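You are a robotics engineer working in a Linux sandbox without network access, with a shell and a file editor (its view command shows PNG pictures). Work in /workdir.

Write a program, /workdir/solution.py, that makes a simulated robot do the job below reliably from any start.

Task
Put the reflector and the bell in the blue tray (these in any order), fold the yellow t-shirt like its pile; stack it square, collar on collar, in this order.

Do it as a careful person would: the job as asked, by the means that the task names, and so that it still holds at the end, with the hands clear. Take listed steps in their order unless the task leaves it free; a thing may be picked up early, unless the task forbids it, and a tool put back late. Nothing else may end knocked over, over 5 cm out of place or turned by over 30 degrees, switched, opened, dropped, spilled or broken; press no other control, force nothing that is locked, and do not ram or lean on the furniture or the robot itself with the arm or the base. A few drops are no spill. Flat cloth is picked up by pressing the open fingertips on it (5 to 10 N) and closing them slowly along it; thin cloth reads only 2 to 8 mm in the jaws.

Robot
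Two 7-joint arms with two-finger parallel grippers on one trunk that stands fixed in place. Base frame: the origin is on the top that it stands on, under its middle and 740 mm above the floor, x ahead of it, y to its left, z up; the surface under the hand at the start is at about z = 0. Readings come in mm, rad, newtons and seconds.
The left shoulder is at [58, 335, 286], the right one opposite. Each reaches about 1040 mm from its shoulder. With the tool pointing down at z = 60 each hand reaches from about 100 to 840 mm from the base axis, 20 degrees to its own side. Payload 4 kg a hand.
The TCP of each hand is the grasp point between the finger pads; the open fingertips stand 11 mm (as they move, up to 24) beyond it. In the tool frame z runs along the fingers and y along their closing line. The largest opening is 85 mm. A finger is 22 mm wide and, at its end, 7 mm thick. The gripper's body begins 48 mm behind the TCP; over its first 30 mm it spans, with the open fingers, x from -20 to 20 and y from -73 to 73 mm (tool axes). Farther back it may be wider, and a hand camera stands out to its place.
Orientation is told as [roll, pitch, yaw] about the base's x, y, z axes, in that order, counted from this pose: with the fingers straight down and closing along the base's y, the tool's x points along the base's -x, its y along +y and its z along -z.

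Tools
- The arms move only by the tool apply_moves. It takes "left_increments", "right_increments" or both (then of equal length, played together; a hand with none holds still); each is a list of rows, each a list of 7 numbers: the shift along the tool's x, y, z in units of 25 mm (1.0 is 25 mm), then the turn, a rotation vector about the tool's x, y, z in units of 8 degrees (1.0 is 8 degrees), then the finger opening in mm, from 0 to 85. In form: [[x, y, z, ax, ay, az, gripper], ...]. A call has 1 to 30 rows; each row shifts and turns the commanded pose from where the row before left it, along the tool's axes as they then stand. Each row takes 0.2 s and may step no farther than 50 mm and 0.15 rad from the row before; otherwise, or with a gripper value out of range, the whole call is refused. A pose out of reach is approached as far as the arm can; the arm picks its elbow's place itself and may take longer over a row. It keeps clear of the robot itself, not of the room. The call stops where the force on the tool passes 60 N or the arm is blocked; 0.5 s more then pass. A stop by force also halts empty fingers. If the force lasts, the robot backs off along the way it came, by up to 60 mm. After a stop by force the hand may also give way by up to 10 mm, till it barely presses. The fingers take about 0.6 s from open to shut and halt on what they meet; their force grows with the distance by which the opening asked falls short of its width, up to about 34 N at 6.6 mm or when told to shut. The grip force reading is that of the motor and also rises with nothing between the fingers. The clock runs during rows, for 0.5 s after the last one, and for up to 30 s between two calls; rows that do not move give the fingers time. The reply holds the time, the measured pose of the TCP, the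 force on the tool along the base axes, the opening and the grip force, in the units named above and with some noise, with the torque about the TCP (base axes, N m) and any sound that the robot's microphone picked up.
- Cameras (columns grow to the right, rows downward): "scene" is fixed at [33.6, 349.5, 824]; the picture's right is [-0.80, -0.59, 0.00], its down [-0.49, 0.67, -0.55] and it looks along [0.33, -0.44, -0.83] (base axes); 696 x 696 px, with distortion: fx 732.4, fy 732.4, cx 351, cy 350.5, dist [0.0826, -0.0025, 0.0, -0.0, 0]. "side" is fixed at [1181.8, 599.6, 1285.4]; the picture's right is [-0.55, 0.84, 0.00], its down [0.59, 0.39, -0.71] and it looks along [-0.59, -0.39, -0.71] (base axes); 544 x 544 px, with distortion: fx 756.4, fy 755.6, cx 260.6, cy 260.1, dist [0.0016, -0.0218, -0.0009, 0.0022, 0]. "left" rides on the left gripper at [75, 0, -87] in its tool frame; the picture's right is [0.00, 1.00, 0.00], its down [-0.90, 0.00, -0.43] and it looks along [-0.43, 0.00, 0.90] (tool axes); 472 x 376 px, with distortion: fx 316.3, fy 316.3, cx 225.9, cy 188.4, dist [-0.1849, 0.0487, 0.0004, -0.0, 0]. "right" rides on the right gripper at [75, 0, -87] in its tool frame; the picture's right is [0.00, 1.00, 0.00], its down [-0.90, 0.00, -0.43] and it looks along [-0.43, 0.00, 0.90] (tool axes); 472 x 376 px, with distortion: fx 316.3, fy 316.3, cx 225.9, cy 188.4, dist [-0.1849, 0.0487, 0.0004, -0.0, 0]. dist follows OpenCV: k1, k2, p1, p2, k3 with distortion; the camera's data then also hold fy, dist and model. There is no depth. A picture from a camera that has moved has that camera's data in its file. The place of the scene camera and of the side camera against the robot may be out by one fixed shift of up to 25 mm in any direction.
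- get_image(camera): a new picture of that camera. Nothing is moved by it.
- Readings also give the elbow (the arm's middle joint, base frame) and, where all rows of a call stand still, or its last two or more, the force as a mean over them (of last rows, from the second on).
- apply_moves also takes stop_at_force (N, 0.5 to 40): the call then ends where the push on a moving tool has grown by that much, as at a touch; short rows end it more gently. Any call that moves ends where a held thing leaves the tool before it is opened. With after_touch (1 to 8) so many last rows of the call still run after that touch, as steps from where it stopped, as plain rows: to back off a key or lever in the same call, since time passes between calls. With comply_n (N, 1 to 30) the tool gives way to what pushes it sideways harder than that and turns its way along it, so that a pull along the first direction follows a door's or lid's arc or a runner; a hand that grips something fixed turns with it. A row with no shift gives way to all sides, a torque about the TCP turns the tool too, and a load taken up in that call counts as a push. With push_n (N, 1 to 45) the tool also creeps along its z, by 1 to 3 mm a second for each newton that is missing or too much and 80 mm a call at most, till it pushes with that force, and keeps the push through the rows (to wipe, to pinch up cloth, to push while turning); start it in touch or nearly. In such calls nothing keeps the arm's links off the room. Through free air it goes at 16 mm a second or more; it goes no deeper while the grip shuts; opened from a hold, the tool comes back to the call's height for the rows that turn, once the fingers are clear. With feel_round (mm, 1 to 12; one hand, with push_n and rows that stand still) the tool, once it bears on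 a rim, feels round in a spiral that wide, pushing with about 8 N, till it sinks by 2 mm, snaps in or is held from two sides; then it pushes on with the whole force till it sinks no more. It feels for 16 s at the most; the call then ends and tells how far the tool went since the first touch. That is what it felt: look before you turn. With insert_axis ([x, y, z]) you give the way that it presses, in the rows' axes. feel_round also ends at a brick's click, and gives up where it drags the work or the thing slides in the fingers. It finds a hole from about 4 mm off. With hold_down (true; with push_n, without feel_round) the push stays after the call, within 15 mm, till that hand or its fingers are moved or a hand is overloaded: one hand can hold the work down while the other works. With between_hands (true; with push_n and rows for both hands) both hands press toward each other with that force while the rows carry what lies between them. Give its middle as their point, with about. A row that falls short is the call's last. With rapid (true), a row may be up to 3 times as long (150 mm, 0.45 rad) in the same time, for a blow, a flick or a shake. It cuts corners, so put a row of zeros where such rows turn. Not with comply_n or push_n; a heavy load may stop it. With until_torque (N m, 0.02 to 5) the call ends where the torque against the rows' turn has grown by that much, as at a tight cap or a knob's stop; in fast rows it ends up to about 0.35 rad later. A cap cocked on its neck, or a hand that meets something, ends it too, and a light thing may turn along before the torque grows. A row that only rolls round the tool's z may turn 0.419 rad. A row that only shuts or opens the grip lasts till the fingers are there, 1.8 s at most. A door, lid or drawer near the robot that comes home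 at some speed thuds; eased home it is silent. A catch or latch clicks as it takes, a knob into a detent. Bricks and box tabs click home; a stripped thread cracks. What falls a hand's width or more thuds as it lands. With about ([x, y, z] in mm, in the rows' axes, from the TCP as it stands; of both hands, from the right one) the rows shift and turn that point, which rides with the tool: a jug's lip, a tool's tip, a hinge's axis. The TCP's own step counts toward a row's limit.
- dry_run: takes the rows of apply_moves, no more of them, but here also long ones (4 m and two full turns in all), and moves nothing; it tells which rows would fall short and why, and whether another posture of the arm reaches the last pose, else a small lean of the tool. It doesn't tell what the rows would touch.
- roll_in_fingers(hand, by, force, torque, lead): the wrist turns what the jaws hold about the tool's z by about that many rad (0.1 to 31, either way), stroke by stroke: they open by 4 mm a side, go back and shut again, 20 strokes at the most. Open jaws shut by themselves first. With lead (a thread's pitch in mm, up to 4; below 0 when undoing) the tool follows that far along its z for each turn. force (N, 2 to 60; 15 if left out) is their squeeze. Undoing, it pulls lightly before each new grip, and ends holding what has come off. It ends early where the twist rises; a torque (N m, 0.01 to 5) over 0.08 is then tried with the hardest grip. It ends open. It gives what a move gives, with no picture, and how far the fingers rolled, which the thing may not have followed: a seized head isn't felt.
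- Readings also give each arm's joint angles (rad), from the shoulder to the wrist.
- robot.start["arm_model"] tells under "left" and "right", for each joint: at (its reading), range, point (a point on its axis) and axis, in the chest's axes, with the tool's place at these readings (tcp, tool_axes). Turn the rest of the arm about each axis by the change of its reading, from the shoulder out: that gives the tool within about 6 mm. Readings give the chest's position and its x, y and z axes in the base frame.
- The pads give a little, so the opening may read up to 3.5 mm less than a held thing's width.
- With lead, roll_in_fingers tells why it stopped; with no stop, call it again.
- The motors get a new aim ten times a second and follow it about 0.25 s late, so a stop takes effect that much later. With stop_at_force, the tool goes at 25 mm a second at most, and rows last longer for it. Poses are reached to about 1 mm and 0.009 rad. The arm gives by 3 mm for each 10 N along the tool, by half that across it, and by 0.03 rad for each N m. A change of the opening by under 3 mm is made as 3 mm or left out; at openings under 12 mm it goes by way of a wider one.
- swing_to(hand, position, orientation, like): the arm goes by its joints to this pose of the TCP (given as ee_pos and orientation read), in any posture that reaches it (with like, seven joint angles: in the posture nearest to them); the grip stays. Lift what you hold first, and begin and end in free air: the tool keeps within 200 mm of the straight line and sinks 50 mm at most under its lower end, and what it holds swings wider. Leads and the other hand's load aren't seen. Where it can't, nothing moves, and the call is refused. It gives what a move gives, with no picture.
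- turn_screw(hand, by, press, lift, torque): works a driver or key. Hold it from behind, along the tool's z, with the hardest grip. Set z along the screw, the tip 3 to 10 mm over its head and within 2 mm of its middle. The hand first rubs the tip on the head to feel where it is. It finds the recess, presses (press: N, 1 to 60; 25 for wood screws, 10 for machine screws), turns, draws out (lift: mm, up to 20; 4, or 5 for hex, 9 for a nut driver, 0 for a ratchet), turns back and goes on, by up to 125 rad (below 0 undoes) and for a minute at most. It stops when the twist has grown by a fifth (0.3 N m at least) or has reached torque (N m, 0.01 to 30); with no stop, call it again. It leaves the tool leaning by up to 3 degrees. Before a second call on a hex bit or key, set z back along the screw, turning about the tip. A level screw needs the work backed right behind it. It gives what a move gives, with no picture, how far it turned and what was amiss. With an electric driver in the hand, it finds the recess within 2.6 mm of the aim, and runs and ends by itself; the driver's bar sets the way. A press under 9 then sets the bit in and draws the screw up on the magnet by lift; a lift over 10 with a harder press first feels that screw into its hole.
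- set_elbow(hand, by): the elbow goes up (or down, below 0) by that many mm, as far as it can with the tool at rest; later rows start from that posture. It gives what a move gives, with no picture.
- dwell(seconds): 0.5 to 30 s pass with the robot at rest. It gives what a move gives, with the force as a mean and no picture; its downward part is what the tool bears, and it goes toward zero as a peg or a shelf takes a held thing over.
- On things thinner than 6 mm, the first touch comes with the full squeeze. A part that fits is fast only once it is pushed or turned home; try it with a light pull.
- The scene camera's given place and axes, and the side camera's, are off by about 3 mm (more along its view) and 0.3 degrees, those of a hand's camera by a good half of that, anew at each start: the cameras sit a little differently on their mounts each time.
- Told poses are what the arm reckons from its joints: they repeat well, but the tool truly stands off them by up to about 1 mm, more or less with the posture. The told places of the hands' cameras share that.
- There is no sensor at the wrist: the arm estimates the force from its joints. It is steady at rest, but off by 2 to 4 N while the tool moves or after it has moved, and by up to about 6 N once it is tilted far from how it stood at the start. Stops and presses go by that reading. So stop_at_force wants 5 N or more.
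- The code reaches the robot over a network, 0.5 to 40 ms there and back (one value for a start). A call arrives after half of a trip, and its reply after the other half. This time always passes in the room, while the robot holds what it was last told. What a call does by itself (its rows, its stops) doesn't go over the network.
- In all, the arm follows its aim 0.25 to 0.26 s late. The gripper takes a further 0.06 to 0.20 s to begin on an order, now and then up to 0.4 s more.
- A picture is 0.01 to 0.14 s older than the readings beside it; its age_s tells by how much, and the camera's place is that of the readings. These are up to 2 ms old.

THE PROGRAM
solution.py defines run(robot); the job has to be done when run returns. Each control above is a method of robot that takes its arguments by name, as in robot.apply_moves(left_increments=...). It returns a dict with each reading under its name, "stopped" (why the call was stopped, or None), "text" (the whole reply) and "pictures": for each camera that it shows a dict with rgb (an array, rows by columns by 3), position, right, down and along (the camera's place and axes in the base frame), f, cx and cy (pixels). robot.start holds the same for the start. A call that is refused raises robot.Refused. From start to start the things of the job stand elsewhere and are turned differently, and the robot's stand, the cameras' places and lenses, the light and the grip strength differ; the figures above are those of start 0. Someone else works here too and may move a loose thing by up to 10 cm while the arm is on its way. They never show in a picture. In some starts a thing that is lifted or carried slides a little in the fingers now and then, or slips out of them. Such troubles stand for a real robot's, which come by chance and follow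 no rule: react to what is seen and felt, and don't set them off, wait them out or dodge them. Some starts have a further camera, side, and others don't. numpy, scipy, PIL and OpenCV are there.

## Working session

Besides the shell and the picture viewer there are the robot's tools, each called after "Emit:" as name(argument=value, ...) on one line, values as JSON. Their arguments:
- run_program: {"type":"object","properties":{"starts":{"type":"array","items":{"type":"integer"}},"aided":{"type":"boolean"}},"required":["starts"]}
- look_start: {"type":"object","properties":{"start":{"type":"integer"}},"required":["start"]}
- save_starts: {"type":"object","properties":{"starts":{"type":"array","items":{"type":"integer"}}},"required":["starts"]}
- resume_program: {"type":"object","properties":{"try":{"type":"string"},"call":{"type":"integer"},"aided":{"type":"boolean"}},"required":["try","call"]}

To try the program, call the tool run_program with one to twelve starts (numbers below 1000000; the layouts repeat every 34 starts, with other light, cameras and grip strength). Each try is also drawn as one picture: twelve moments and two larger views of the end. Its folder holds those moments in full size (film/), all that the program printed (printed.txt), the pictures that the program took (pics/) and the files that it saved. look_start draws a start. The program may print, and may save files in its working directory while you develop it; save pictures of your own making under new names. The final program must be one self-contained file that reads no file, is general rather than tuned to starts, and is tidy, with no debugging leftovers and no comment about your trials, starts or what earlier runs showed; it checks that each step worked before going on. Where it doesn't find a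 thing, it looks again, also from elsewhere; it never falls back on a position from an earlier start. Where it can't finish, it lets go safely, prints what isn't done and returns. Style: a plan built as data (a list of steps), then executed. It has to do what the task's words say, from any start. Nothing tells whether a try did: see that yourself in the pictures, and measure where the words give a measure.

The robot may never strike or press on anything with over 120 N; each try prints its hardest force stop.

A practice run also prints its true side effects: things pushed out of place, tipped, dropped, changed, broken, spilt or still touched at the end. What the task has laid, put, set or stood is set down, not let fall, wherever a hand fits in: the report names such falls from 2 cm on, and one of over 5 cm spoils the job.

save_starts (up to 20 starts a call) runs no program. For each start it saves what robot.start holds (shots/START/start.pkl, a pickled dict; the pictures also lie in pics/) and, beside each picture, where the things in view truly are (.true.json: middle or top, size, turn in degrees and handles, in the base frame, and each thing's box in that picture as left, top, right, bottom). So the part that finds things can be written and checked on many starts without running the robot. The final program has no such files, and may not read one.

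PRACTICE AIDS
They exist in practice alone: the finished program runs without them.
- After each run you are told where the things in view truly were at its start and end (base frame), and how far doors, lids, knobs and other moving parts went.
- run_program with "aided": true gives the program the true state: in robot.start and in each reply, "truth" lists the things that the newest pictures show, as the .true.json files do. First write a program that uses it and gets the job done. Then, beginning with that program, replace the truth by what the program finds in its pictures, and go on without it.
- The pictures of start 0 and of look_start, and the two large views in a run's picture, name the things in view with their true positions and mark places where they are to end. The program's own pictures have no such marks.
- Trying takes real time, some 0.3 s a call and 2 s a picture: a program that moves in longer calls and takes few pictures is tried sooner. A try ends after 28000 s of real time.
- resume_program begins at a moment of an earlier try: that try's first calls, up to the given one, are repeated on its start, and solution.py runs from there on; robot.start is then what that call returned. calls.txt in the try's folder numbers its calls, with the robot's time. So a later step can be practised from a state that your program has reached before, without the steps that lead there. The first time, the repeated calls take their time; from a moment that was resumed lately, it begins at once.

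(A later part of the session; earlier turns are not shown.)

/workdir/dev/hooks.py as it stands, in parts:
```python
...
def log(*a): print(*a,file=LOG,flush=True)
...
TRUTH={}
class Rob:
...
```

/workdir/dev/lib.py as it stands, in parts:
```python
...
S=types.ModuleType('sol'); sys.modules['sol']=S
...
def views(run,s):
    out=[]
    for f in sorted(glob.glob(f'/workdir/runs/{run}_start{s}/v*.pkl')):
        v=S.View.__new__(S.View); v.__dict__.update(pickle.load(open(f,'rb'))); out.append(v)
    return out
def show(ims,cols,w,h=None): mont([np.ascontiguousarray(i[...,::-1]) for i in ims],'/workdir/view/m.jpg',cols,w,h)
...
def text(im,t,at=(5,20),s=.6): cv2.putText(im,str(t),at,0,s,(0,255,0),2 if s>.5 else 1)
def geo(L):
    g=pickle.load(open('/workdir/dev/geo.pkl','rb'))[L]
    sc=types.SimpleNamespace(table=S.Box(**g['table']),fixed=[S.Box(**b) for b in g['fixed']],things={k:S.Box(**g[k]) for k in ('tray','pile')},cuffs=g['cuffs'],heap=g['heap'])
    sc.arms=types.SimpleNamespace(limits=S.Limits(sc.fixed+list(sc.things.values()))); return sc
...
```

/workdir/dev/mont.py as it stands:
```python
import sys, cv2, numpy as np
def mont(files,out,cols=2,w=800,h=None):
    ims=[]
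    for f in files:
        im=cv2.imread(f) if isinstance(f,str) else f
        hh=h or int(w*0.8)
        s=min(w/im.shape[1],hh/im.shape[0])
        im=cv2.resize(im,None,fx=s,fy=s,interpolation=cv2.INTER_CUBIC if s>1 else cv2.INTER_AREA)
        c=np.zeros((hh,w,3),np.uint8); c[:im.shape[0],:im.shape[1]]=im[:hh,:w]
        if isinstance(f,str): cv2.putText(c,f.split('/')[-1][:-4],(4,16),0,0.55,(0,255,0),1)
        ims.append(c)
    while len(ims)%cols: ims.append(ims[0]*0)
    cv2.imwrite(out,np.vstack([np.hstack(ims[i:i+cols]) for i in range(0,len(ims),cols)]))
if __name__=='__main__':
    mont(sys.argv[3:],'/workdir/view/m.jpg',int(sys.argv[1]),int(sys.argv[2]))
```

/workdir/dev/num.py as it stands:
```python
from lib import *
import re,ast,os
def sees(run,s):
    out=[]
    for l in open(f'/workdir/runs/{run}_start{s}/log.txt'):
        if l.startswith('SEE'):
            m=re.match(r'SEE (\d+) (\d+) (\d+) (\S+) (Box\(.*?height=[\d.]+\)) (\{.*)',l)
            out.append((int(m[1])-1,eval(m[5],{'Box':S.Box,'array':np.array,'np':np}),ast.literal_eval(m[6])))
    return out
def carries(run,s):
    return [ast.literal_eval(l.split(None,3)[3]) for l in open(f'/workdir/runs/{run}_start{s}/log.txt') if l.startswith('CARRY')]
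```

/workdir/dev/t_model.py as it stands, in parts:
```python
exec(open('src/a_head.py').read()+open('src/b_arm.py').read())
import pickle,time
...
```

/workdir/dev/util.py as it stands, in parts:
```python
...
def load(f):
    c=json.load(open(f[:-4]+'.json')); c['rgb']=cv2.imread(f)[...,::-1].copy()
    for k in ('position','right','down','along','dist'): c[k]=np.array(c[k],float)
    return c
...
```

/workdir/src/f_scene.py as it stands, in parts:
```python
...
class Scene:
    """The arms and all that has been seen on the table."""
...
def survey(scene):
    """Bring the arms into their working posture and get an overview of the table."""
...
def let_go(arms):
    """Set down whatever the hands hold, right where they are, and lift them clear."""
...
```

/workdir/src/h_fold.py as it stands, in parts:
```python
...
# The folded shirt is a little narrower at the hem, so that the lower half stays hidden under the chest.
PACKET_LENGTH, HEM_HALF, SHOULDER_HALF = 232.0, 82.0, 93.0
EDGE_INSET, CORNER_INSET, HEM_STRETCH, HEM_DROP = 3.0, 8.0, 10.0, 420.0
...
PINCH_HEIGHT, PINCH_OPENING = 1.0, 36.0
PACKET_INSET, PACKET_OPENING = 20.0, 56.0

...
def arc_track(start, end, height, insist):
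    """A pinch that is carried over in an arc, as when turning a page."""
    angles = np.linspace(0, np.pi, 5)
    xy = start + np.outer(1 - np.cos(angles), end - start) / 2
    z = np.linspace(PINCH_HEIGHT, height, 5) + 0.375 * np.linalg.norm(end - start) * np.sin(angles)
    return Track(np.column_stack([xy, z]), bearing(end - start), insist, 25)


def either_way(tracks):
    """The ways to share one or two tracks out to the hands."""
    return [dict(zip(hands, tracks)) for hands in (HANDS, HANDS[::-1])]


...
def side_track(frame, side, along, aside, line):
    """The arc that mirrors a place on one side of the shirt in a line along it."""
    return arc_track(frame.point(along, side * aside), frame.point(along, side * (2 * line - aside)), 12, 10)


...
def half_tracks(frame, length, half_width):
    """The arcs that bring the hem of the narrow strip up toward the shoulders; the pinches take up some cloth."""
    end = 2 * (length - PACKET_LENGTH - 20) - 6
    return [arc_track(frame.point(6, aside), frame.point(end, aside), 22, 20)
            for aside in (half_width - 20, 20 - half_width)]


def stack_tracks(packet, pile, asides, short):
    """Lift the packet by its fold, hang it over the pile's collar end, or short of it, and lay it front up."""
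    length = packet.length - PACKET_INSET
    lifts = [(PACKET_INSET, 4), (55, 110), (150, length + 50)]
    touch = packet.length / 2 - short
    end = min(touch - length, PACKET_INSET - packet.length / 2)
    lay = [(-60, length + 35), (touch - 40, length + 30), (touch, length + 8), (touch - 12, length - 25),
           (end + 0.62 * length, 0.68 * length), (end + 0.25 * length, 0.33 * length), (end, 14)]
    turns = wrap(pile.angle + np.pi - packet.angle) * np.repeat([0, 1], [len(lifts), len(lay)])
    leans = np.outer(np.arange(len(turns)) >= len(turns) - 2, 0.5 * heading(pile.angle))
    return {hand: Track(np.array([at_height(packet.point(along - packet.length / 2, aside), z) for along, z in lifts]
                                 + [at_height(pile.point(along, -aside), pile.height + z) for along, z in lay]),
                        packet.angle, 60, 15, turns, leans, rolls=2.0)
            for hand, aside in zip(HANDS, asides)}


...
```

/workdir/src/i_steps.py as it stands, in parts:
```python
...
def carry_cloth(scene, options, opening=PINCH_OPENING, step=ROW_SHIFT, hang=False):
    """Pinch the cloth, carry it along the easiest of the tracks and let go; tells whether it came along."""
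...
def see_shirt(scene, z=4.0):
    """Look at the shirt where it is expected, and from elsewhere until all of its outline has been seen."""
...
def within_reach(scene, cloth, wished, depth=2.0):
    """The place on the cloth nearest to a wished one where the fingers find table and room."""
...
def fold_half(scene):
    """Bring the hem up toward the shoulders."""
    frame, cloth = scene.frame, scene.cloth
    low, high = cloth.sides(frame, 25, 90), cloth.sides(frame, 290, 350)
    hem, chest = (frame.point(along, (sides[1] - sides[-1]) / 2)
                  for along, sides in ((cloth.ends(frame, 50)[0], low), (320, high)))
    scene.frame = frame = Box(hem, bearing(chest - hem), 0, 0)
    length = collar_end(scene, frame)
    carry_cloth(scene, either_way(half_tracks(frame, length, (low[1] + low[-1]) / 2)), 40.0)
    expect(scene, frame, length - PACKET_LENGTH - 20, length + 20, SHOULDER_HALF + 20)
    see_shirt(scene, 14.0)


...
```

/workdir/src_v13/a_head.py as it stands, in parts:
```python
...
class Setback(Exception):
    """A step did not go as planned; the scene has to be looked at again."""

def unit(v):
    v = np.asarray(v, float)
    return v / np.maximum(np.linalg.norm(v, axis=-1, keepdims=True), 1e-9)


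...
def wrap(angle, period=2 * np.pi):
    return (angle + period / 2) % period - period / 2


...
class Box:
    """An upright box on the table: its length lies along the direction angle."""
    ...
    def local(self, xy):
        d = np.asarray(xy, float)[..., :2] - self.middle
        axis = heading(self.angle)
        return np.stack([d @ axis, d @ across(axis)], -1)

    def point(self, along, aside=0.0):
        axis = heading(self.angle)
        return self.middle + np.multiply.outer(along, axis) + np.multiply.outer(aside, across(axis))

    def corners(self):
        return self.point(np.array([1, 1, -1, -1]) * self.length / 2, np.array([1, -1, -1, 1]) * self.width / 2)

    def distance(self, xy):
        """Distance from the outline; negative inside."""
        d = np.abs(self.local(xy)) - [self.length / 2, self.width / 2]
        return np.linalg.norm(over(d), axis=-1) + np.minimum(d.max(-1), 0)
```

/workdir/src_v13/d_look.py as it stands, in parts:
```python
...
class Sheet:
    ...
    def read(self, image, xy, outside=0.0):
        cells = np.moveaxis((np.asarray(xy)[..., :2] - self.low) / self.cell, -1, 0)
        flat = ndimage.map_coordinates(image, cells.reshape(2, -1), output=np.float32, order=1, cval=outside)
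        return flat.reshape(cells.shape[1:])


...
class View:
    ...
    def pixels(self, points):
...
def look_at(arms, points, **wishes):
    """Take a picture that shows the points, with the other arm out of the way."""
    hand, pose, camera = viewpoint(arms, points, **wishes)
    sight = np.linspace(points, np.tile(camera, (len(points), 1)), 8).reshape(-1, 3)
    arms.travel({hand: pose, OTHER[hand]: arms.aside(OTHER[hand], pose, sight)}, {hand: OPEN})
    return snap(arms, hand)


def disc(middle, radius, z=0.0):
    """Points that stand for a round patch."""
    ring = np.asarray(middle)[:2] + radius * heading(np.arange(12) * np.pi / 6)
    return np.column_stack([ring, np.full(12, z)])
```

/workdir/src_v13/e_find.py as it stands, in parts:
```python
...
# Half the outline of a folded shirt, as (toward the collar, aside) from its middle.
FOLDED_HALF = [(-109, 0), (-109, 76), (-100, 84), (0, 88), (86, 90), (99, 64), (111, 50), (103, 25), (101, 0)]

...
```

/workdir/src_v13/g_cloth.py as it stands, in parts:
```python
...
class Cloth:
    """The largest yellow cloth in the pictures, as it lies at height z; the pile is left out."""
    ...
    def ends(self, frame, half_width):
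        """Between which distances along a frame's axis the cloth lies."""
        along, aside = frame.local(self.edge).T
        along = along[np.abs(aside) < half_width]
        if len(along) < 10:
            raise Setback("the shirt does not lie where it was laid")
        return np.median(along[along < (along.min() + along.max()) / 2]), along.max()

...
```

View /workdir/view/m.jpg

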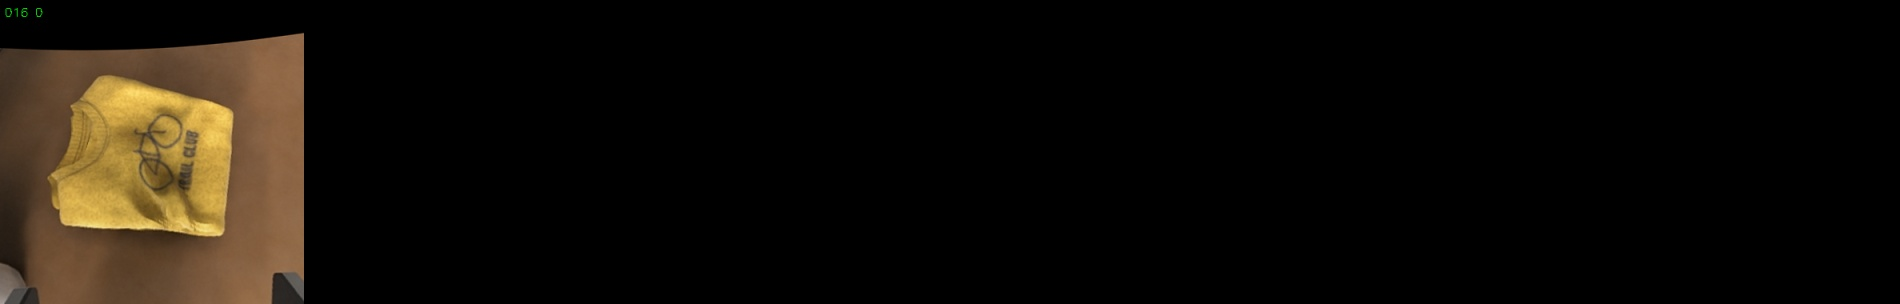

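```bash
cd /workdir/dev && cat > final.py <<'P'
# final.py TRY[:k]... : last top view, in the true pile's frame
from lib import *
import os
def pile_truth(V):
    T=[v.truth['folded yellow t-shirt'] for v in V if 'folded yellow t-shirt' in v.truth][-1]
    return S.Box(np.array(T['centre'][:2]),np.radians(T['yaw']+90),229.,189.,42.)
def crop(v,p,z,W,R=175):
    g=np.linspace(-R,R,W); P=np.dstack([p.point(-g[:,None]+0*g[None],-g[None]+0*g[:,None]),np.full((W,W),z)])
    im=cv2.remap(v.rgb,v.pixels(P).astype(np.float32),None,cv2.INTER_CUBIC)
    to=lambda xy:np.round((R-p.local(xy)[...,::-1])*W/(2*R)).astype(np.int32)
    return im,to
if __name__=='__main__':
    ims=[]; W=int(os.environ.get('W',380))
    for a in sys.argv[1:]:
        a,_,k=a.partition(':'); run,s=a.split('_start'); V=views(run,s); p=pile_truth(V)
        top=[i for i,v in enumerate(V) if -S.unit(np.r_[p.middle,50]-v.position)[2]>.9]; k=int(k) if k else top[-1]; v=V[k]; T=v.truth['yellow t-shirt']
        im,to=crop(v,p,58.,W); cv2.polylines(im,[to(p.corners())],True,(0,255,0),1)
        for c in T['corners']: cv2.circle(im,tuple(map(int,to(np.array(c)))),3,(255,0,0),-1)
        text(im,f"{run}_{s} top {T['top_z']:.0f} z {T['centre'][2]:.0f}",s=.5); ims.append(im)
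        print(a,'centre',p.local(T['centre']).round(),'neck',p.local(T['neck']).round(),'corners',p.local(np.array(T['corners'])).round().astype(int).tolist(),'top',T['top_z'],T['lies_open'])
    show(ims,int(os.environ.get('C',4)),W,W)
P
W=480 python3 final.py 016_start172 013_start171 013_start137 013_start136; grep -v "^SEE\|^END" ../runs/016_start172/log.txt | cut -c1-260 | head -8
```

```text
CARRY 0 8.2 {'left': [300.0, 143.0, 4.0, 242.0, -14.0, -27.0, 284.0, 614.0, 56.0, 246.0, -36.0, -6.0], 'right': [304.0, 31.0, 4.0, -58.0, -12.0, 19.0, 284.0, 502.0, 56.0, -60.0, -26.0, 45.0]}
1 apply_moves t 257.2 real 17 None [('l', [304.4, 151.2, 100.4], [-0.9, 0.7, -1.3], 56.3), ('r', [306.8, 26.3, 98.0], [0.9, 1.9, 2.9], 56.3)] elb 127.0 179.0
2 apply_moves t 262.4 real 86 None [('l', [306.2, 149.6, 32.4], [1.9, -5.2, 11.2], 7.6), ('r', [310.3, 28.1, 32.5], [1.6, 4.5, 11.3], 8.1)] elb 139.0 171.0
3 apply_moves t 268.9 real 113 None [('l', [91.1, 618.2, 276.1], [0.0, -3.9, -0.4], 7.3), ('r', [103.6, 487.9, 265.3], [0.9, 5.6, 3.8], 7.3)] elb 25.0 111.0
4 apply_moves t 271.6 real 58 None [('l', [296.8, 614.3, 75.9], [-0.3, -4.8, 0.0], 7.3), ('r', [290.8, 487.8, 75.2], [-2.7, 5.8, 9.5], 8.1)] elb 42.0 112.0
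5 apply_moves t 273.8 real 37 None [('l', [321.8, 621.0, 158.6], [0.6, 0.4, -1.8], 33.9), ('r', [310.8, 457.1, 144.3], [-1.8, 0.3, 1.4], 33.9)] elb 37.0 129.0
CARRIED True
6 apply_moves t 276.0 real 5 None [('l', [223.5, 781.2, 266.3], [0.1, 0.6, -2.0], 33.9), ('r', [256.3, 364.3, 298.8], [1.4, 1.0, 0.6], 85.1)] elb 38.0 121.0Traceback (most recent call last):
  File "/workdir/dev/final.py", line 16, in <module>
    top=[i for i,v in enumerate(V) if -S.unit(np.r_[p.middle,50]-v.position)[2]>.9]; k=int(k) if k else top[-1]; v=V[k]; T=v.truth['yellow t-shirt']
                                                                                                        ~~~^^^^
IndexError: list index out of range
```

View /workdir/view/m.jpg

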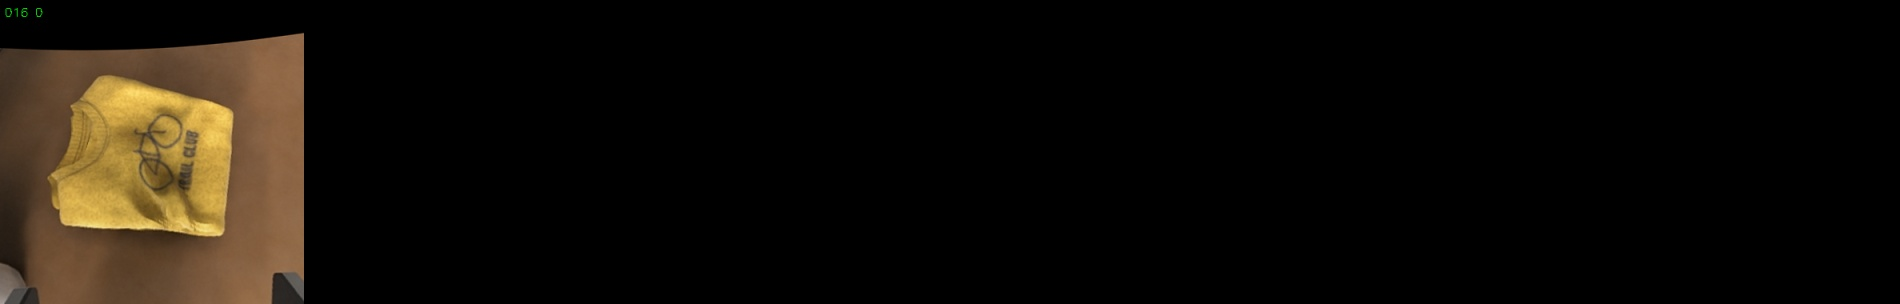

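```bash
cd /workdir/dev && python3 - <<'P'
import glob,pickle,json
P={}
for f in glob.glob('/workdir/shots/*/pics/*.true.json'):
    for t in json.load(open(f))['things']:
        if t['name'].startswith('folded') and t['centre'][2]>20: P[int(f.split('/')[3])%34]=t
for d in sorted(glob.glob('/workdir/runs/0*_start*')):
    L=int(d.split('start')[1])%34
    if L in P: continue
    for f in sorted(glob.glob(d+'/v0*.pkl'))[5:12]:
        t=pickle.load(open(f,'rb')).get('truth',{})
        t=t.get('folded yellow t-shirt') if isinstance(t,dict) else None
        if t and t['centre'][2]>20: P[L]=t; break
print(sorted(set(range(34))-set(P))); pickle.dump(P,open('piles.pkl','wb'))
P
python3 - <<'P'
s=open('final.py').read()
s=s.replace("""def pile_truth(V):
    T=[v.truth['folded yellow t-shirt'] for v in V if 'folded yellow t-shirt' in v.truth][-1]
""","""def pile_truth(V,s):
    T=([pickle.load(open('/workdir/dev/piles.pkl','rb')).get(int(s)%34)]+[v.truth['folded yellow t-shirt'] for v in V if 'folded yellow t-shirt' in v.truth])[-1]
""").replace("pile_truth(V)\n","pile_truth(V,s)\n").replace("[2]>.9]","[2]>.8]")
open('final.py','w').write(s)
P
W=480 python3 final.py 016_start172 013_start171 013_start137 013_start136
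```

```text
[]
016_start172 centre [-24.  -2.] neck [92. -3.] corners [[79, -111], [62, 111], [-122, 89], [-118, -90]] top 79.0 0.31
013_start171 centre [-26.   3.] neck [83. 20.] corners [[87, -51], [83, 76], [-116, 78], [-104, -94]] top 90.0 0.24
013_start137 centre [  7. -10.] neck [117. -41.] corners [[121, 68], [-65, 66], [-108, -81], [125, -96]] top 83.0 0.27
013_start136 centre [-13.   0.] neck [98. -6.] corners [[87, 90], [-106, 81], [-88, -100], [96, -74]] top 82.0 0.26
```

View /workdir/view/m.jpg

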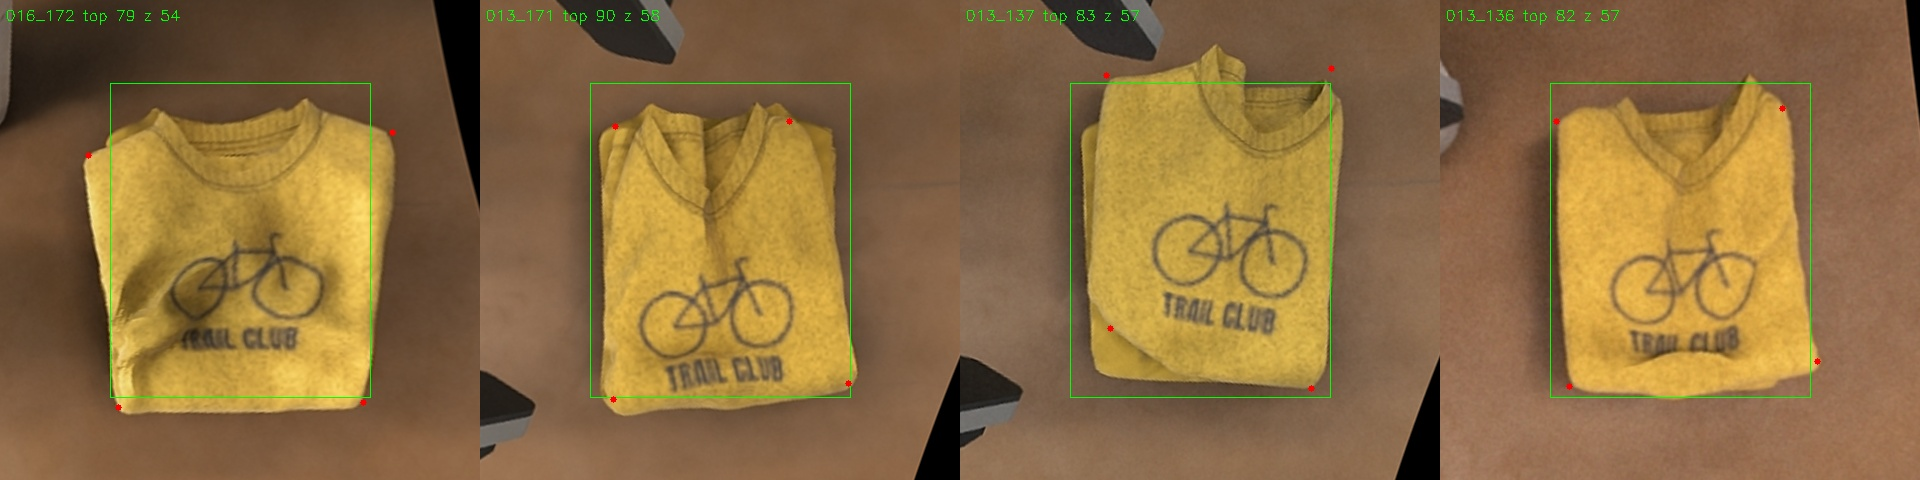

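```bash
cd /workdir/dev && cat > widths.py <<'P'
from lib import *
from num import *
run=sys.argv[1]
for s in sys.argv[2:]:
    V=views(run,s); E=sees(run,s); C=carries(run,s); g=geo(int(s)%34)
    n=[i for i,c in enumerate(C) if abs(list(c.values())[0][8]-12)<1]
    if len(n)<2 or len(E)<=n[-1]+1: continue
    k,fr,T=E[n[-1]+1]; c=S.Cloth([V[k]],np.array(T['centre'][:2]),9.,g.things['pile']); al,a=fr.local(c.sheet.xy[c.mask]).T
    w=lambda x:(lambda b:'%3.0f/%3.0f'%(b.max(),-b.min()) if len(b) else '  -    ')(a[np.abs(al-x)<3])
    sl=[]
    for i in n:
        for q in C[i].values():
            p0,p1=fr.local(q[:2]),fr.local(q[6:8])
            if p0[0]>200: sl.append('(%.0f,%.0f>%.0f)'%(p0[0],p0[1],p1[1]))
    P=''
    if len(E)>n[-1]+2:
        k,f2,T=E[n[-1]+2]; c2=S.Cloth([V[k]],np.array(T['centre'][:2]),14.,g.things['pile']); P='fold %.0f neck %.0f (z %.0f) top %.0f'%(c2.ends(f2,50)[0],f2.local(T['neck'])[0],T['neck'][2],T['top_z'])
    print(s,*[w(x) for x in (25,110,220,300,350,385)],*sl,'edge %.0f'%next(x for x in range(200,900,2) if g.table.distance(fr.point(x))>0),P)
P
python3 widths.py 013 136 137 138 142 149 156 170 171 172 176 183
```

```text
136  68/ 97  77/ 96  82/ 97  87/ 94  87/ 96  86/ 97 (327,228>-18) (329,-224>16) edge 398 fold 202 neck 413 (z -8) top 56
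137  80/ 85  84/ 91  83/ 95  83/ 97  84/101  82/105 (337,226>-17) (357,-182>-6) edge 412 fold 206 neck 416 (z 2) top 42
138  73/103  82/100  91/ 99  92/100  93/ 96  95/ 91 (340,226>-17) (341,-209>9) edge 372 fold 207 neck 389 (z -51) top 50
142  78/ 74  83/ 83  83/ 99  81/103  79/113  75/113 (368,186>3) (334,-220>14) edge 388 fold 187 neck 388 (z -31) top 42
149  66/ 90  78/ 90  80/ 96  83/ 99  82/102  78/102 (331,230>-20) (326,-228>18) edge 414 fold 222 neck 424 (z 1) top 44
156  86/ 88  95/ 93  95/ 91  93/ 95  84/ 90   -     (294,239>-28) (287,-209>9) edge 342 fold 207 neck 350 (z -58) top 40
170  73/ 94  81/ 93  85/ 92  84/ 91  83/ 92  85/ 90 (364,171>17) (340,-196>2) edge 408 fold 221 neck 422 (z 1) top 59
171  78/ 89  84/ 91  85/ 92  86/ 94  86/ 93  82/ 87 (354,199>-3) (345,-182>-6) edge 430 fold 222 neck 417 (z 2) top 52
172  65/ 89  82/ 93  89/ 93  92/ 95  93/ 98  94/ 88 (326,234>-24) (326,-217>13) edge 372 fold 210 neck 398 (z -37) top 44
176  81/ 69  90/ 86  93/ 93  92/ 94  92/ 96  89/ 83 (333,226>-17) (325,-212>10) edge 372 fold 192 neck 381 (z -37) top 49
183  58/ 85  77/ 90  86/ 96  87/ 98  87/102  80/ 99 (316,228>-18) (316,-215>11) edge 370 fold -3 neck 400 (z -27) top 33
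```

```bash
cd /workdir/dev && python3 - <<'P'
from lib import *
from final import pile_truth
for d in sorted(glob.glob('/workdir/runs/01[23]_start*')):
    s=d.split('start')[1]; f=sorted(glob.glob(d+'/state*.pkl'))
    if not f: continue
    p=pile_truth([],s); out=[]
    for x in (f[0],f[-1]):
        b=S.Box(**pickle.load(open(x,'rb'))['things']['pile']); out+=[p.local(b.middle).round().tolist(),round(np.degrees(S.wrap(b.angle-p.angle)),1)]
    print(s,*out,end=' | ')
P
```

```text
101 [-2.0, -0.0] 1.1 [-2.0, -1.0] 1.2 | 118 [-3.0, -0.0] 0.4 [-3.0, -0.0] 0.4 | 68 [-4.0, -2.0] 0.4 [-4.0, -2.0] 0.4 | 71 [-3.0, 1.0] -0.0 [-3.0, -0.0] 0.0 | 74 [-1.0, -0.0] 0.1 [-1.0, -0.0] 0.1 | 75 [-2.0, 2.0] 0.6 [-4.0, 1.0] 0.9 | 79 [0.0, -0.0] 0.4 [0.0, -1.0] 0.6 | 81 [-3.0, -1.0] 0.3 [-3.0, -1.0] 0.3 | 85 [-1.0, 2.0] 0.8 [-1.0, 2.0] 0.6 | 88 [-11.0, -1.0] -0.2 [-11.0, -1.0] -0.2 | 92 [1.0, 2.0] 1.4 [0.0, 2.0] 1.0 | 136 [-1.0, -2.0] 0.7 [-2.0, -2.0] 0.5 | 137 [-1.0, -1.0] 0.5 [-0.0, -1.0] 0.7 | 138 [-10.0, -0.0] 0.3 [-2.0, 1.0] -0.4 | 142 [-3.0, -2.0] -0.3 [-3.0, -2.0] -0.2 | 149 [-2.0, 3.0] 0.7 [-1.0, 3.0] 0.8 | 156 [-8.0, -2.0] 0.2 [-3.0, 4.0] 0.1 | 170 [-1.0, 2.0] 0.8 [-2.0, 2.0] 0.5 | 171 [-4.0, -1.0] 0.6 [-4.0, -1.0] 0.5 | 172 [-5.0, 1.0] 1.3 [-4.0, 2.0] 0.3 | 176 [-3.0, 2.0] -0.0 [-2.0, 2.0] 0.4 | 183 [-2.0, 1.0] 0.7 [-1.0, 2.0] 1.0 | 190 [-6.0, -1.0] 0.9 [-6.0, -1.0] 0.9 | 
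```

```bash
cd /workdir && python3 - <<'P'
p='src/e_find.py'; s=open(p).read()
s=s.replace("[(-109, 0), (-109, 76), (-100, 84), (0, 88), (86, 90), (99, 64), (111, 50), (103, 25), (101, 0)]","[(-112, 0), (-112, 76), (-103, 84), (0, 88), (83, 90), (96, 64), (108, 50), (100, 25), (98, 0)]")
open(p,'w').write(s)
p='src/a_head.py'; s=open(p).read()
s=s.replace('''def unit(v):''','''class Rumpled(Setback):
    """The shirt has lost its shape and has to be spread out again."""


def unit(v):''')
open(p,'w').write(s)
p='src/g_cloth.py'; s=open(p).read()
s=s.replace('raise Setback("the shirt does not lie where it was laid")','raise Rumpled("the shirt does not lie where it was laid")')
open(p,'w').write(s)
p='src/h_fold.py'; s=open(p).read()
s=s.replace("PACKET_LENGTH, HEM_HALF, SHOULDER_HALF = 232.0, 82.0, 93.0","PACKET_LENGTH, HEM_HALF, SHOULDER_HALF = 229.0, 82.0, 88.0")
s=s.replace("PACKET_INSET, PACKET_OPENING = 20.0, 56.0","STRIP_INSET, STRIP_OPENING, STRIP_TAKEN = 6.0, 40.0, 33.0\nPACKET_INSET, PACKET_OPENING = 20.0, 56.0")
s=s.replace('''    return arc_track(frame.point(along, side * aside), frame.point(along, side * (2 * line - aside)), 12, 10)''','''    end = side * (2 * line - aside) + 8
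    return arc_track(frame.point(along, side * aside), frame.point(along, end), 12, 10)''')
s=s.replace('''    end = 2 * (length - PACKET_LENGTH - 20) - 6
    return [arc_track(frame.point(6, aside), frame.point(end, aside), 22, 20)
''','''    end = 2 * (length - PACKET_LENGTH - STRIP_TAKEN) - STRIP_INSET
    return [arc_track(frame.point(STRIP_INSET, aside), frame.point(end, aside), 22, 20)
''')
s=s.replace("PACKET_INSET - packet.length / 2)","PACKET_INSET + 5 - packet.length / 2)").replace("end = min(touch - length,","end = min(touch - length + 5,")
open(p,'w').write(s)
p='src/i_steps.py'; s=open(p).read()
s=s.replace("""    carry_cloth(scene, either_way(half_tracks(frame, length, (low[1] + low[-1]) / 2)), 40.0)
""","""    tracks = half_tracks(frame, length, (low[1] + low[-1]) / 2)
    for track in tracks:
        track.points[0, :2] = within_reach(scene, cloth, track.points[0, :2])
    if not carry_cloth(scene, either_way(tracks), STRIP_OPENING):
        raise Setback("the hem did not come along")
""")
open(p,'w').write(s)
P
cat > dev/x4.py <<'P'
if VAR%2==1: SHOULDER_HALF=78.; STRIP_INSET,STRIP_OPENING,STRIP_TAKEN=3.,28.,27.
def attempt(scene,f,*a):
    for k in range(3):
        try: return f(scene,*a)
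        except Setback as e:
            print('SETBACK',f.__name__,e); log('SETBACK',e); let_go(scene.arms)
            if f.__name__.startswith(('fold','stack')): see_shirt(scene,7.)
    raise Setback('gave up')
def run(robot):
    robot=Rob(robot); scene=Scene(robot)
    survey(scene)
    for name in ('reflector','bell'): attempt(scene,put_in_tray,name)
    try:
        attempt(scene,spread_shirt); attempt(scene,fold_side,1); attempt(scene,fold_side,-1); attempt(scene,fold_half); attempt(scene,stack)
        log('END',len(VIEWS),TRUTH)
        look_at(scene.arms,disc(scene.things['pile'].middle,170),nearest=400,avoid=VIEWS[-1:])
    except Setback as e:
        print('SETBACK',e)
P
dev/build.sh dev/hooks.py dev/x4.py && cd dev && OMP_NUM_THREADS=1 python3 replay.py 013 136 2>&1 | tail -3
```

```text
1575 lines
[3.0, 3.0] 
see 37868.0 Box(middle=array([153.09649516,  93.40568571]), angle=np.float64(-0.058865663254808166), length=0, width=0, height=0.0)
[3.0, 3.0] time 136.20000000000005
```

Emit:
run_program(starts=[230,217,204,215,226,212,258,240,244,257,239,270], aided=true)

```text
start 230: the program ran to its end; ended at 371 s after 134 calls; force stops 0; side effects: none; picture: runs/017_start230/film.png
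truly, at the start (base frame, mm): reflector middle [325.0, -129.0, 12.0], turned 116.0 degrees; club tray top [165.0, -135.0, 4.0], turned 90.0 degrees; bell middle [259.0, -271.0, 18.0], turned 70.0 degrees; yellow t-shirt middle [279.0, 207.0, 32.0], its own corners (two of the hem, then the upper outer ends) [[361.0, 238.0, 2.0], [294.0, 207.0, 2.0], [208.0, 290.0, 1.0], [356.0, 150.0, 1.0]], the middle of its top edge [188.0, 206.0, 2.0], 21% lying open
truly, at the end (base frame, mm): reflector middle [226.0, -96.0, 16.0], turned -175.0 degrees; club tray top [183.0, -141.0, 4.0], turned 95.0 degrees; bell middle [169.0, -108.0, 22.0], turned -30.0 degrees; yellow t-shirt middle [187.0, 567.0, 47.0], its own corners (two of the hem, then the upper outer ends) [[175.0, 451.0, 2.0], [65.0, 635.0, 14.0], [142.0, 534.0, 53.0], [210.0, 545.0, 53.0]], the middle of its top edge [101.0, 491.0, 43.0], 29% lying open; folded yellow t-shirt middle [120.0, 537.0, 31.0], turned 114.0 degrees; folded yellow t-shirt middle [118.0, 547.0, 10.0], turned 112.0 degrees
[3.2, 2.6] [3.8, 3.2] [3.2, 2.6] [0.0, 3.5] LOST [4.8, 4.5] [3.5, 3.8] [4.5, 3.2] [5.8, 7.7] [6.1, 6.7]

start 217: the program ran to its end; ended at 303 s after 121 calls; force stops 0; side effects: none; picture: runs/017_start217/film.png
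truly, at the start (base frame, mm): reflector middle [309.0, 96.0, 12.0], turned -123.0 degrees; club tray top [215.0, -85.0, 4.0], turned 90.0 degrees; bell middle [368.0, -131.0, 18.0], turned 152.0 degrees; yellow t-shirt middle [359.0, 277.0, 32.0], its own corners (two of the hem, then the upper outer ends) [[444.0, 302.0, 2.0], [374.0, 276.0, 2.0], [296.0, 366.0, 1.0], [431.0, 214.0, 1.0]], the middle of its top edge [269.0, 284.0, 2.0], 21% lying open; blue tray middle [215.0, -85.0, 18.0], turned 90.0 degrees
truly, at the end (base frame, mm): reflector middle [179.0, -86.0, 16.0], turned 0.0 degrees; club tray top [215.0, -85.0, 4.0], turned 90.0 degrees; bell middle [249.0, -84.0, 22.0], turned -174.0 degrees; yellow t-shirt middle [326.0, 203.0, 3.0], its own corners (two of the hem, then the upper outer ends) [[94.0, 84.0, 11.0], [127.0, 376.0, 4.0], [461.0, 383.0, 4.0], [402.0, -37.0, 12.0]], the middle of its top edge [518.0, 179.0, -16.0], 97% lying open; folded yellow t-shirt middle [158.0, 526.0, 31.0], turned 74.0 degrees; folded yellow t-shirt middle [162.0, 534.0, 10.0], turned 72.0 degrees
[2.3, 5.2] [2.3, 2.3] SETBACK fold_side there is no free way for the arms
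SETBACK fold_side the move ended early: out of reach
SETBACK fold_side the move ended early: out of reach
SETBACK gave up

start 204: the program ran to its end; ended at 295 s after 110 calls; force stops 0; side effects: none; picture: runs/017_start204/film.png
truly, at the start (base frame, mm): reflector middle [486.0, -156.0, 12.0], turned 15.0 degrees; club tray top [343.0, -188.0, 4.0], turned -16.0 degrees; bell middle [414.0, -30.0, 18.0], turned 163.0 degrees; yellow t-shirt middle [275.0, 180.0, 32.0], its own corners (two of the hem, then the upper outer ends) [[363.0, 180.0, 2.0], [289.0, 175.0, 2.0], [238.0, 282.0, 1.0], [326.0, 99.0, 1.0]], the middle of its top edge [190.0, 211.0, 2.0], 21% lying open; blue tray middle [343.0, -188.0, 18.0], turned -16.0 degrees; folded yellow t-shirt middle [262.0, 476.0, 31.0], turned 63.0 degrees; folded yellow t-shirt middle [269.0, 478.0, 10.0], turned 60.0 degrees
truly, at the end (base frame, mm): reflector middle [354.0, -153.0, 16.0], turned 73.0 degrees; club tray top [343.0, -188.0, 4.0], turned -16.0 degrees; bell middle [337.0, -215.0, 22.0], turned 77.0 degrees; yellow t-shirt middle [287.0, 483.0, 55.0], its own corners (two of the hem, then the upper outer ends) [[226.0, 482.0, 46.0], [281.0, 569.0, 44.0], [224.0, 501.0, 58.0], [244.0, 468.0, 61.0]], the middle of its top edge [176.0, 561.0, 42.0], 31% lying open; folded yellow t-shirt middle [262.0, 476.0, 31.0], turned 63.0 degrees; clipboard middle [-110.0, 800.0, 9.0], turned 174.0 degrees; folded yellow t-shirt middle [269.0, 478.0, 10.0], turned 60.0 degrees
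SETBACK put_in_tray the fingers came down on something beside the reflector
[2.8, 2.0] [5.2, 2.4] [2.8, 2.0] [2.4, 3.6] [3.2, 2.8] [7.2, 7.2]

start 215: the program ran to its end; ended at 191 s after 82 calls; force stops 0; side effects: club pile was pushed out of place; club pile was pushed out of place; picture: runs/017_start215/film.png
truly, at the start (base frame, mm): reflector middle [711.0, -310.0, 12.0], turned -25.0 degrees; club tray top [680.0, -453.0, 4.0], turned 34.0 degrees; bell middle [789.0, -356.0, 18.0], turned 86.0 degrees; yellow t-shirt middle [463.0, -279.0, 32.0], its own corners (two of the hem, then the upper outer ends) [[539.0, -234.0, 2.0], [478.0, -276.0, 2.0], [380.0, -209.0, 1.0], [549.0, -323.0, 1.0]], the middle of its top edge [375.0, -296.0, 2.0], 21% lying open; folded yellow t-shirt middle [251.0, -72.0, 31.0], turned 136.0 degrees; folded yellow t-shirt middle [245.0, -65.0, 10.0], turned 133.0 degrees; blue tray middle [680.0, -453.0, 18.0], turned 34.0 degrees
truly, at the end (base frame, mm): reflector middle [661.0, -422.0, 16.0], turned 35.0 degrees; club tray top [681.0, -453.0, 4.0], turned 35.0 degrees; bell middle [701.0, -480.0, 22.0], turned 100.0 degrees; yellow t-shirt middle [365.0, -355.0, 5.0], its own corners (two of the hem, then the upper outer ends) [[171.0, -532.0, 18.0], [120.0, -238.0, 13.0], [398.0, -178.0, 5.0], [514.0, -566.0, 7.0]], the middle of its top edge [564.0, -317.0, 2.0], 95% lying open; folded yellow t-shirt middle [286.0, -82.0, 30.0], turned 89.0 degrees; folded yellow t-shirt middle [195.0, -61.0, 10.0], turned 150.0 degrees; clipboard middle [-290.0, -148.0, 9.0], turned -141.0 degrees
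[4.0, 2.8] [4.0, 2.5] [2.5, 0.0] LOST SETBACK fold_side the move ended early: out of reach
SETBACK the move ended early: out of reach

start 226: the program ran to its end; ended at 282 s after 107 calls; force stops 0; side effects: none; picture: runs/017_start226/film.png
truly, at the start (base frame, mm): reflector middle [280.0, -264.0, 12.0], turned 57.0 degrees; club tray top [325.0, -130.0, 4.0], turned -96.0 degrees; bell middle [470.0, -128.0, 18.0], turned 7.0 degrees; yellow t-shirt middle [339.0, 267.0, 32.0], its own corners (two of the hem, then the upper outer ends) [[428.0, 266.0, 2.0], [354.0, 262.0, 2.0], [304.0, 370.0, 1.0], [390.0, 186.0, 1.0]], the middle of its top edge [255.0, 299.0, 2.0], 22% lying open; blue tray middle [325.0, -130.0, 18.0], turned -96.0 degrees
truly, at the end (base frame, mm): reflector middle [286.0, -128.0, 16.0], turned -6.0 degrees; club tray top [325.0, -130.0, 4.0], turned -96.0 degrees; bell middle [369.0, -137.0, 22.0], turned -8.0 degrees; yellow t-shirt middle [301.0, 626.0, 55.0], its own corners (two of the hem, then the upper outer ends) [[213.0, 592.0, 48.0], [241.0, 671.0, 53.0], [244.0, 600.0, 60.0], [276.0, 663.0, 62.0]], the middle of its top edge [175.0, 659.0, 43.0], 30% lying open; blue tray middle [325.0, -130.0, 18.0], turned -96.0 degrees; folded yellow t-shirt middle [286.0, 620.0, 31.0], turned 83.0 degrees; folded yellow t-shirt middle [289.0, 634.0, 10.0], turned 81.0 degrees
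[1.9, 2.7] [1.9, 2.3] [1.9, 2.3] [2.3, 2.7] SETBACK fold_half there is no free way for the arms
[3.0, 4.2] [8.0, 8.4]

start 212: the program ran to its end; ended at 268 s after 101 calls; force stops 0; side effects: none; picture: runs/017_start212/film.png
truly, at the start (base frame, mm): reflector middle [236.0, -61.0, 12.0], turned 111.0 degrees; club tray top [341.0, -317.0, 4.0], turned -93.0 degrees; bell middle [432.0, -192.0, 18.0], turned -145.0 degrees; yellow t-shirt middle [395.0, 74.0, 32.0], its own corners (two of the hem, then the upper outer ends) [[480.0, 99.0, 2.0], [410.0, 74.0, 2.0], [331.0, 163.0, 1.0], [467.0, 11.0, 1.0]], the middle of its top edge [305.0, 81.0, 2.0], 21% lying open; blue tray middle [341.0, -317.0, 18.0], turned -93.0 degrees
truly, at the end (base frame, mm): reflector middle [302.0, -315.0, 16.0], turned 177.0 degrees; club tray top [341.0, -317.0, 4.0], turned -93.0 degrees; bell middle [371.0, -322.0, 22.0], turned 179.0 degrees; yellow t-shirt middle [286.0, 410.0, 53.0], its own corners (two of the hem, then the upper outer ends) [[235.0, 422.0, 48.0], [299.0, 539.0, 7.0], [219.0, 414.0, 63.0], [268.0, 435.0, 54.0]], the middle of its top edge [157.0, 464.0, 40.0], 34% lying open; folded yellow t-shirt middle [267.0, 410.0, 31.0], turned 62.0 degrees; folded yellow t-shirt middle [274.0, 412.0, 10.0], turned 60.0 degrees; clipboard middle [-110.0, 700.0, 9.0], turned 174.0 degrees
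[5.2, 3.2] [3.2, 4.4] [2.0, 2.4] [2.0, 4.8] [3.2, 5.6] [8.4, 8.8]

start 258: the program ran to its end; ended at 213 s after 88 calls; force stops 0; side effects: none; picture: runs/017_start258/film.png
truly, at the start (base frame, mm): reflector middle [321.0, -139.0, 12.0], turned -86.0 degrees; club tray top [165.0, -135.0, 4.0], turned 90.0 degrees; bell middle [336.0, -285.0, 18.0], turned 7.0 degrees; yellow t-shirt middle [278.0, 177.0, 32.0], its own corners (two of the hem, then the upper outer ends) [[363.0, 153.0, 2.0], [290.0, 168.0, 2.0], [271.0, 286.0, 1.0], [305.0, 85.0, 1.0]], the middle of its top edge [205.0, 230.0, 2.0], 21% lying open
truly, at the end (base frame, mm): reflector middle [201.0, -136.0, 16.0], turned 0.0 degrees; club tray top [165.0, -135.0, 4.0], turned 90.0 degrees; bell middle [131.0, -138.0, 22.0], turned 1.0 degrees; yellow t-shirt middle [303.0, 117.0, 4.0], its own corners (two of the hem, then the upper outer ends) [[87.0, -33.0, 18.0], [95.0, 271.0, 17.0], [432.0, 324.0, 8.0], [380.0, -67.0, 9.0]], the middle of its top edge [481.0, 111.0, -39.0], 89% lying open; folded yellow t-shirt middle [132.0, 574.0, 31.0], turned 73.0 degrees; folded yellow t-shirt middle [137.0, 581.0, 10.0], turned 70.0 degrees
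[4.1, 3.6] [2.4, 4.1] SETBACK fold_side there is no free way for the arms
SETBACK fold_side there is no free way for the arms
SETBACK fold_side there is no free way for the arms
SETBACK gave up

start 240: the program ran to its end; ended at 292 s after 109 calls; force stops 0; side effects: none; picture: runs/017_start240/film.png
truly, at the start (base frame, mm): reflector middle [368.0, -67.0, 12.0], turned 177.0 degrees; club tray top [165.0, -185.0, 4.0], turned 90.0 degrees; bell middle [204.0, -316.0, 18.0], turned -159.0 degrees; yellow t-shirt middle [258.0, 105.0, 32.0], its own corners (two of the hem, then the upper outer ends) [[346.0, 108.0, 2.0], [272.0, 100.0, 2.0], [218.0, 206.0, 1.0], [312.0, 26.0, 1.0]], the middle of its top edge [172.0, 133.0, 2.0], 21% lying open
truly, at the end (base frame, mm): reflector middle [125.0, -186.0, 16.0], turned -180.0 degrees; club tray top [165.0, -185.0, 4.0], turned 90.0 degrees; bell middle [199.0, -189.0, 22.0], turned 180.0 degrees; yellow t-shirt middle [206.0, 539.0, 55.0], its own corners (two of the hem, then the upper outer ends) [[139.0, 505.0, 46.0], [182.0, 660.0, 3.0], [173.0, 492.0, 60.0], [174.0, 543.0, 52.0]], the middle of its top edge [68.0, 517.0, 37.0], 31% lying open; folded yellow t-shirt middle [194.0, 543.0, 31.0], turned 90.0 degrees; folded yellow t-shirt middle [195.0, 552.0, 10.0], turned 87.0 degrees; clipboard middle [-210.0, 750.0, 9.0], turned 174.0 degrees
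[2.3, 2.3] [2.3, 1.9] [1.9, 4.6] [3.4, 2.7] [1.9, 4.2] [6.8, 7.2]

start 244: the program ran to its end; ended at 246 s after 95 calls; force stops 0; side effects: none; picture: runs/017_start244/film.png
truly, at the start (base frame, mm): reflector middle [232.0, -556.0, 12.0], turned -167.0 degrees; club tray top [215.0, -685.0, 4.0], turned 90.0 degrees; bell middle [370.0, -765.0, 18.0], turned 150.0 degrees; yellow t-shirt middle [295.0, -372.0, 32.0], its own corners (two of the hem, then the upper outer ends) [[380.0, -348.0, 2.0], [310.0, -373.0, 2.0], [233.0, -282.0, 1.0], [366.0, -436.0, 1.0]], the middle of its top edge [205.0, -364.0, 2.0], 21% lying open; blue tray middle [215.0, -685.0, 18.0], turned 90.0 degrees; folded yellow t-shirt middle [275.0, 44.0, 31.0], turned 110.0 degrees; folded yellow t-shirt middle [273.0, 50.0, 10.0], turned 107.0 degrees
truly, at the end (base frame, mm): reflector middle [177.0, -685.0, 16.0], turned -90.0 degrees; club tray top [215.0, -685.0, 4.0], turned 90.0 degrees; bell middle [247.0, -686.0, 22.0], turned -176.0 degrees; yellow t-shirt middle [299.0, 52.0, 56.0], its own corners (two of the hem, then the upper outer ends) [[268.0, -47.0, 49.0], [254.0, 84.0, 47.0], [265.0, -3.0, 59.0], [235.0, 74.0, 43.0]], the middle of its top edge [165.0, 15.0, 44.0], 30% lying open; folded yellow t-shirt middle [275.0, 44.0, 31.0], turned 110.0 degrees; folded yellow t-shirt middle [273.0, 50.0, 10.0], turned 107.0 degrees
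[4.1, 4.1] [3.3, 4.1] [2.2, 4.8] [4.8, 1.9] [3.0, 2.2] [8.9, 7.8]

start 257: the program ran to its end; ended at 270 s after 94 calls; force stops 0; side effects: none; picture: runs/017_start257/film.png
truly, at the start (base frame, mm): reflector middle [440.0, 4.0, 12.0], turned 172.0 degrees; club tray top [333.0, -199.0, 4.0], turned 87.0 degrees; bell middle [480.0, -229.0, 18.0], turned 117.0 degrees; yellow t-shirt middle [300.0, 227.0, 32.0], its own corners (two of the hem, then the upper outer ends) [[387.0, 238.0, 2.0], [315.0, 224.0, 2.0], [251.0, 324.0, 1.0], [361.0, 153.0, 1.0]], the middle of its top edge [212.0, 248.0, 2.0], 21% lying open; blue tray middle [333.0, -199.0, 18.0], turned 87.0 degrees
truly, at the end (base frame, mm): reflector middle [294.0, -199.0, 16.0], turned 177.0 degrees; club tray top [333.0, -199.0, 4.0], turned 87.0 degrees; bell middle [364.0, -203.0, 22.0], turned 178.0 degrees; yellow t-shirt middle [340.0, 568.0, 56.0], its own corners (two of the hem, then the upper outer ends) [[315.0, 530.0, 43.0], [263.0, 599.0, 47.0], [303.0, 508.0, 47.0], [295.0, 527.0, 46.0]], the middle of its top edge [217.0, 493.0, 42.0], 28% lying open; folded yellow t-shirt middle [316.0, 560.0, 31.0], turned 115.0 degrees; folded yellow t-shirt middle [314.0, 570.0, 10.0], turned 112.0 degrees; blue tray middle [333.0, -199.0, 18.0], turned 87.0 degrees
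[6.5, 2.5] [1.5, 2.0] [3.2, 2.0] [2.8, 2.5] [5.5, 3.2] [8.0, 8.5]

start 239: the program ran to its end; ended at 261 s after 100 calls; force stops 0; side effects: none; picture: runs/017_start239/film.png
truly, at the start (base frame, mm): reflector middle [384.0, -503.0, 12.0], turned 122.0 degrees; club tray top [444.0, -281.0, 4.0], turned 0.0 degrees; bell middle [561.0, -193.0, 18.0], turned 129.0 degrees; yellow t-shirt middle [393.0, -18.0, 32.0], its own corners (two of the hem, then the upper outer ends) [[470.0, 25.0, 2.0], [408.0, -15.0, 2.0], [311.0, 55.0, 1.0], [477.0, -63.0, 1.0]], the middle of its top edge [304.0, -31.0, 2.0], 21% lying open; blue tray middle [444.0, -281.0, 18.0], turned 0.0 degrees
truly, at the end (base frame, mm): reflector middle [446.0, -242.0, 16.0], turned 90.0 degrees; club tray top [444.0, -281.0, 4.0], turned 0.0 degrees; bell middle [445.0, -312.0, 22.0], turned 89.0 degrees; yellow t-shirt middle [370.0, 348.0, 55.0], its own corners (two of the hem, then the upper outer ends) [[330.0, 268.0, 53.0], [318.0, 405.0, 52.0], [296.0, 351.0, 49.0], [347.0, 387.0, 56.0]], the middle of its top edge [229.0, 356.0, 44.0], 30% lying open; folded yellow t-shirt middle [345.0, 354.0, 31.0], turned 87.0 degrees; clipboard middle [-60.0, 600.0, 9.0], turned 174.0 degrees; folded yellow t-shirt middle [347.0, 365.0, 10.0], turned 85.0 degrees
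[2.7, 4.4] [4.8, 4.1] [3.2, 3.6] [2.7, 4.8] [2.0, 2.4] [8.3, 8.8]

start 270: the program ran to its end; ended at 280 s after 103 calls; force stops 0; side effects: none; picture: runs/017_start270/film.png
truly, at the start (base frame, mm): reflector middle [380.0, -439.0, 12.0], turned 178.0 degrees; club tray top [215.0, -485.0, 4.0], turned 90.0 degrees; bell middle [382.0, -571.0, 18.0], turned -122.0 degrees; yellow t-shirt middle [255.0, -143.0, 32.0], its own corners (two of the hem, then the upper outer ends) [[343.0, -135.0, 2.0], [270.0, -147.0, 2.0], [210.0, -44.0, 1.0], [314.0, -219.0, 1.0]], the middle of its top edge [168.0, -120.0, 2.0], 21% lying open; blue tray middle [215.0, -485.0, 18.0], turned 90.0 degrees
truly, at the end (base frame, mm): reflector middle [176.0, -486.0, 16.0], turned -180.0 degrees; club tray top [215.0, -485.0, 4.0], turned 90.0 degrees; bell middle [246.0, -486.0, 22.0], turned -178.0 degrees; yellow t-shirt middle [343.0, 212.0, 54.0], its own corners (two of the hem, then the upper outer ends) [[260.0, 170.0, 43.0], [244.0, 309.0, 54.0], [309.0, 162.0, 61.0], [319.0, 273.0, 49.0]], the middle of its top edge [226.0, 190.0, 43.0], 29% lying open; folded yellow t-shirt middle [322.0, 208.0, 31.0], turned 88.0 degrees; folded yellow t-shirt middle [324.0, 219.0, 10.0], turned 85.0 degrees
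[2.3, 2.3] [2.3, 3.6] [2.3, 2.0] [2.3, 2.3] [3.3, 4.0] [7.6, 8.2]
```

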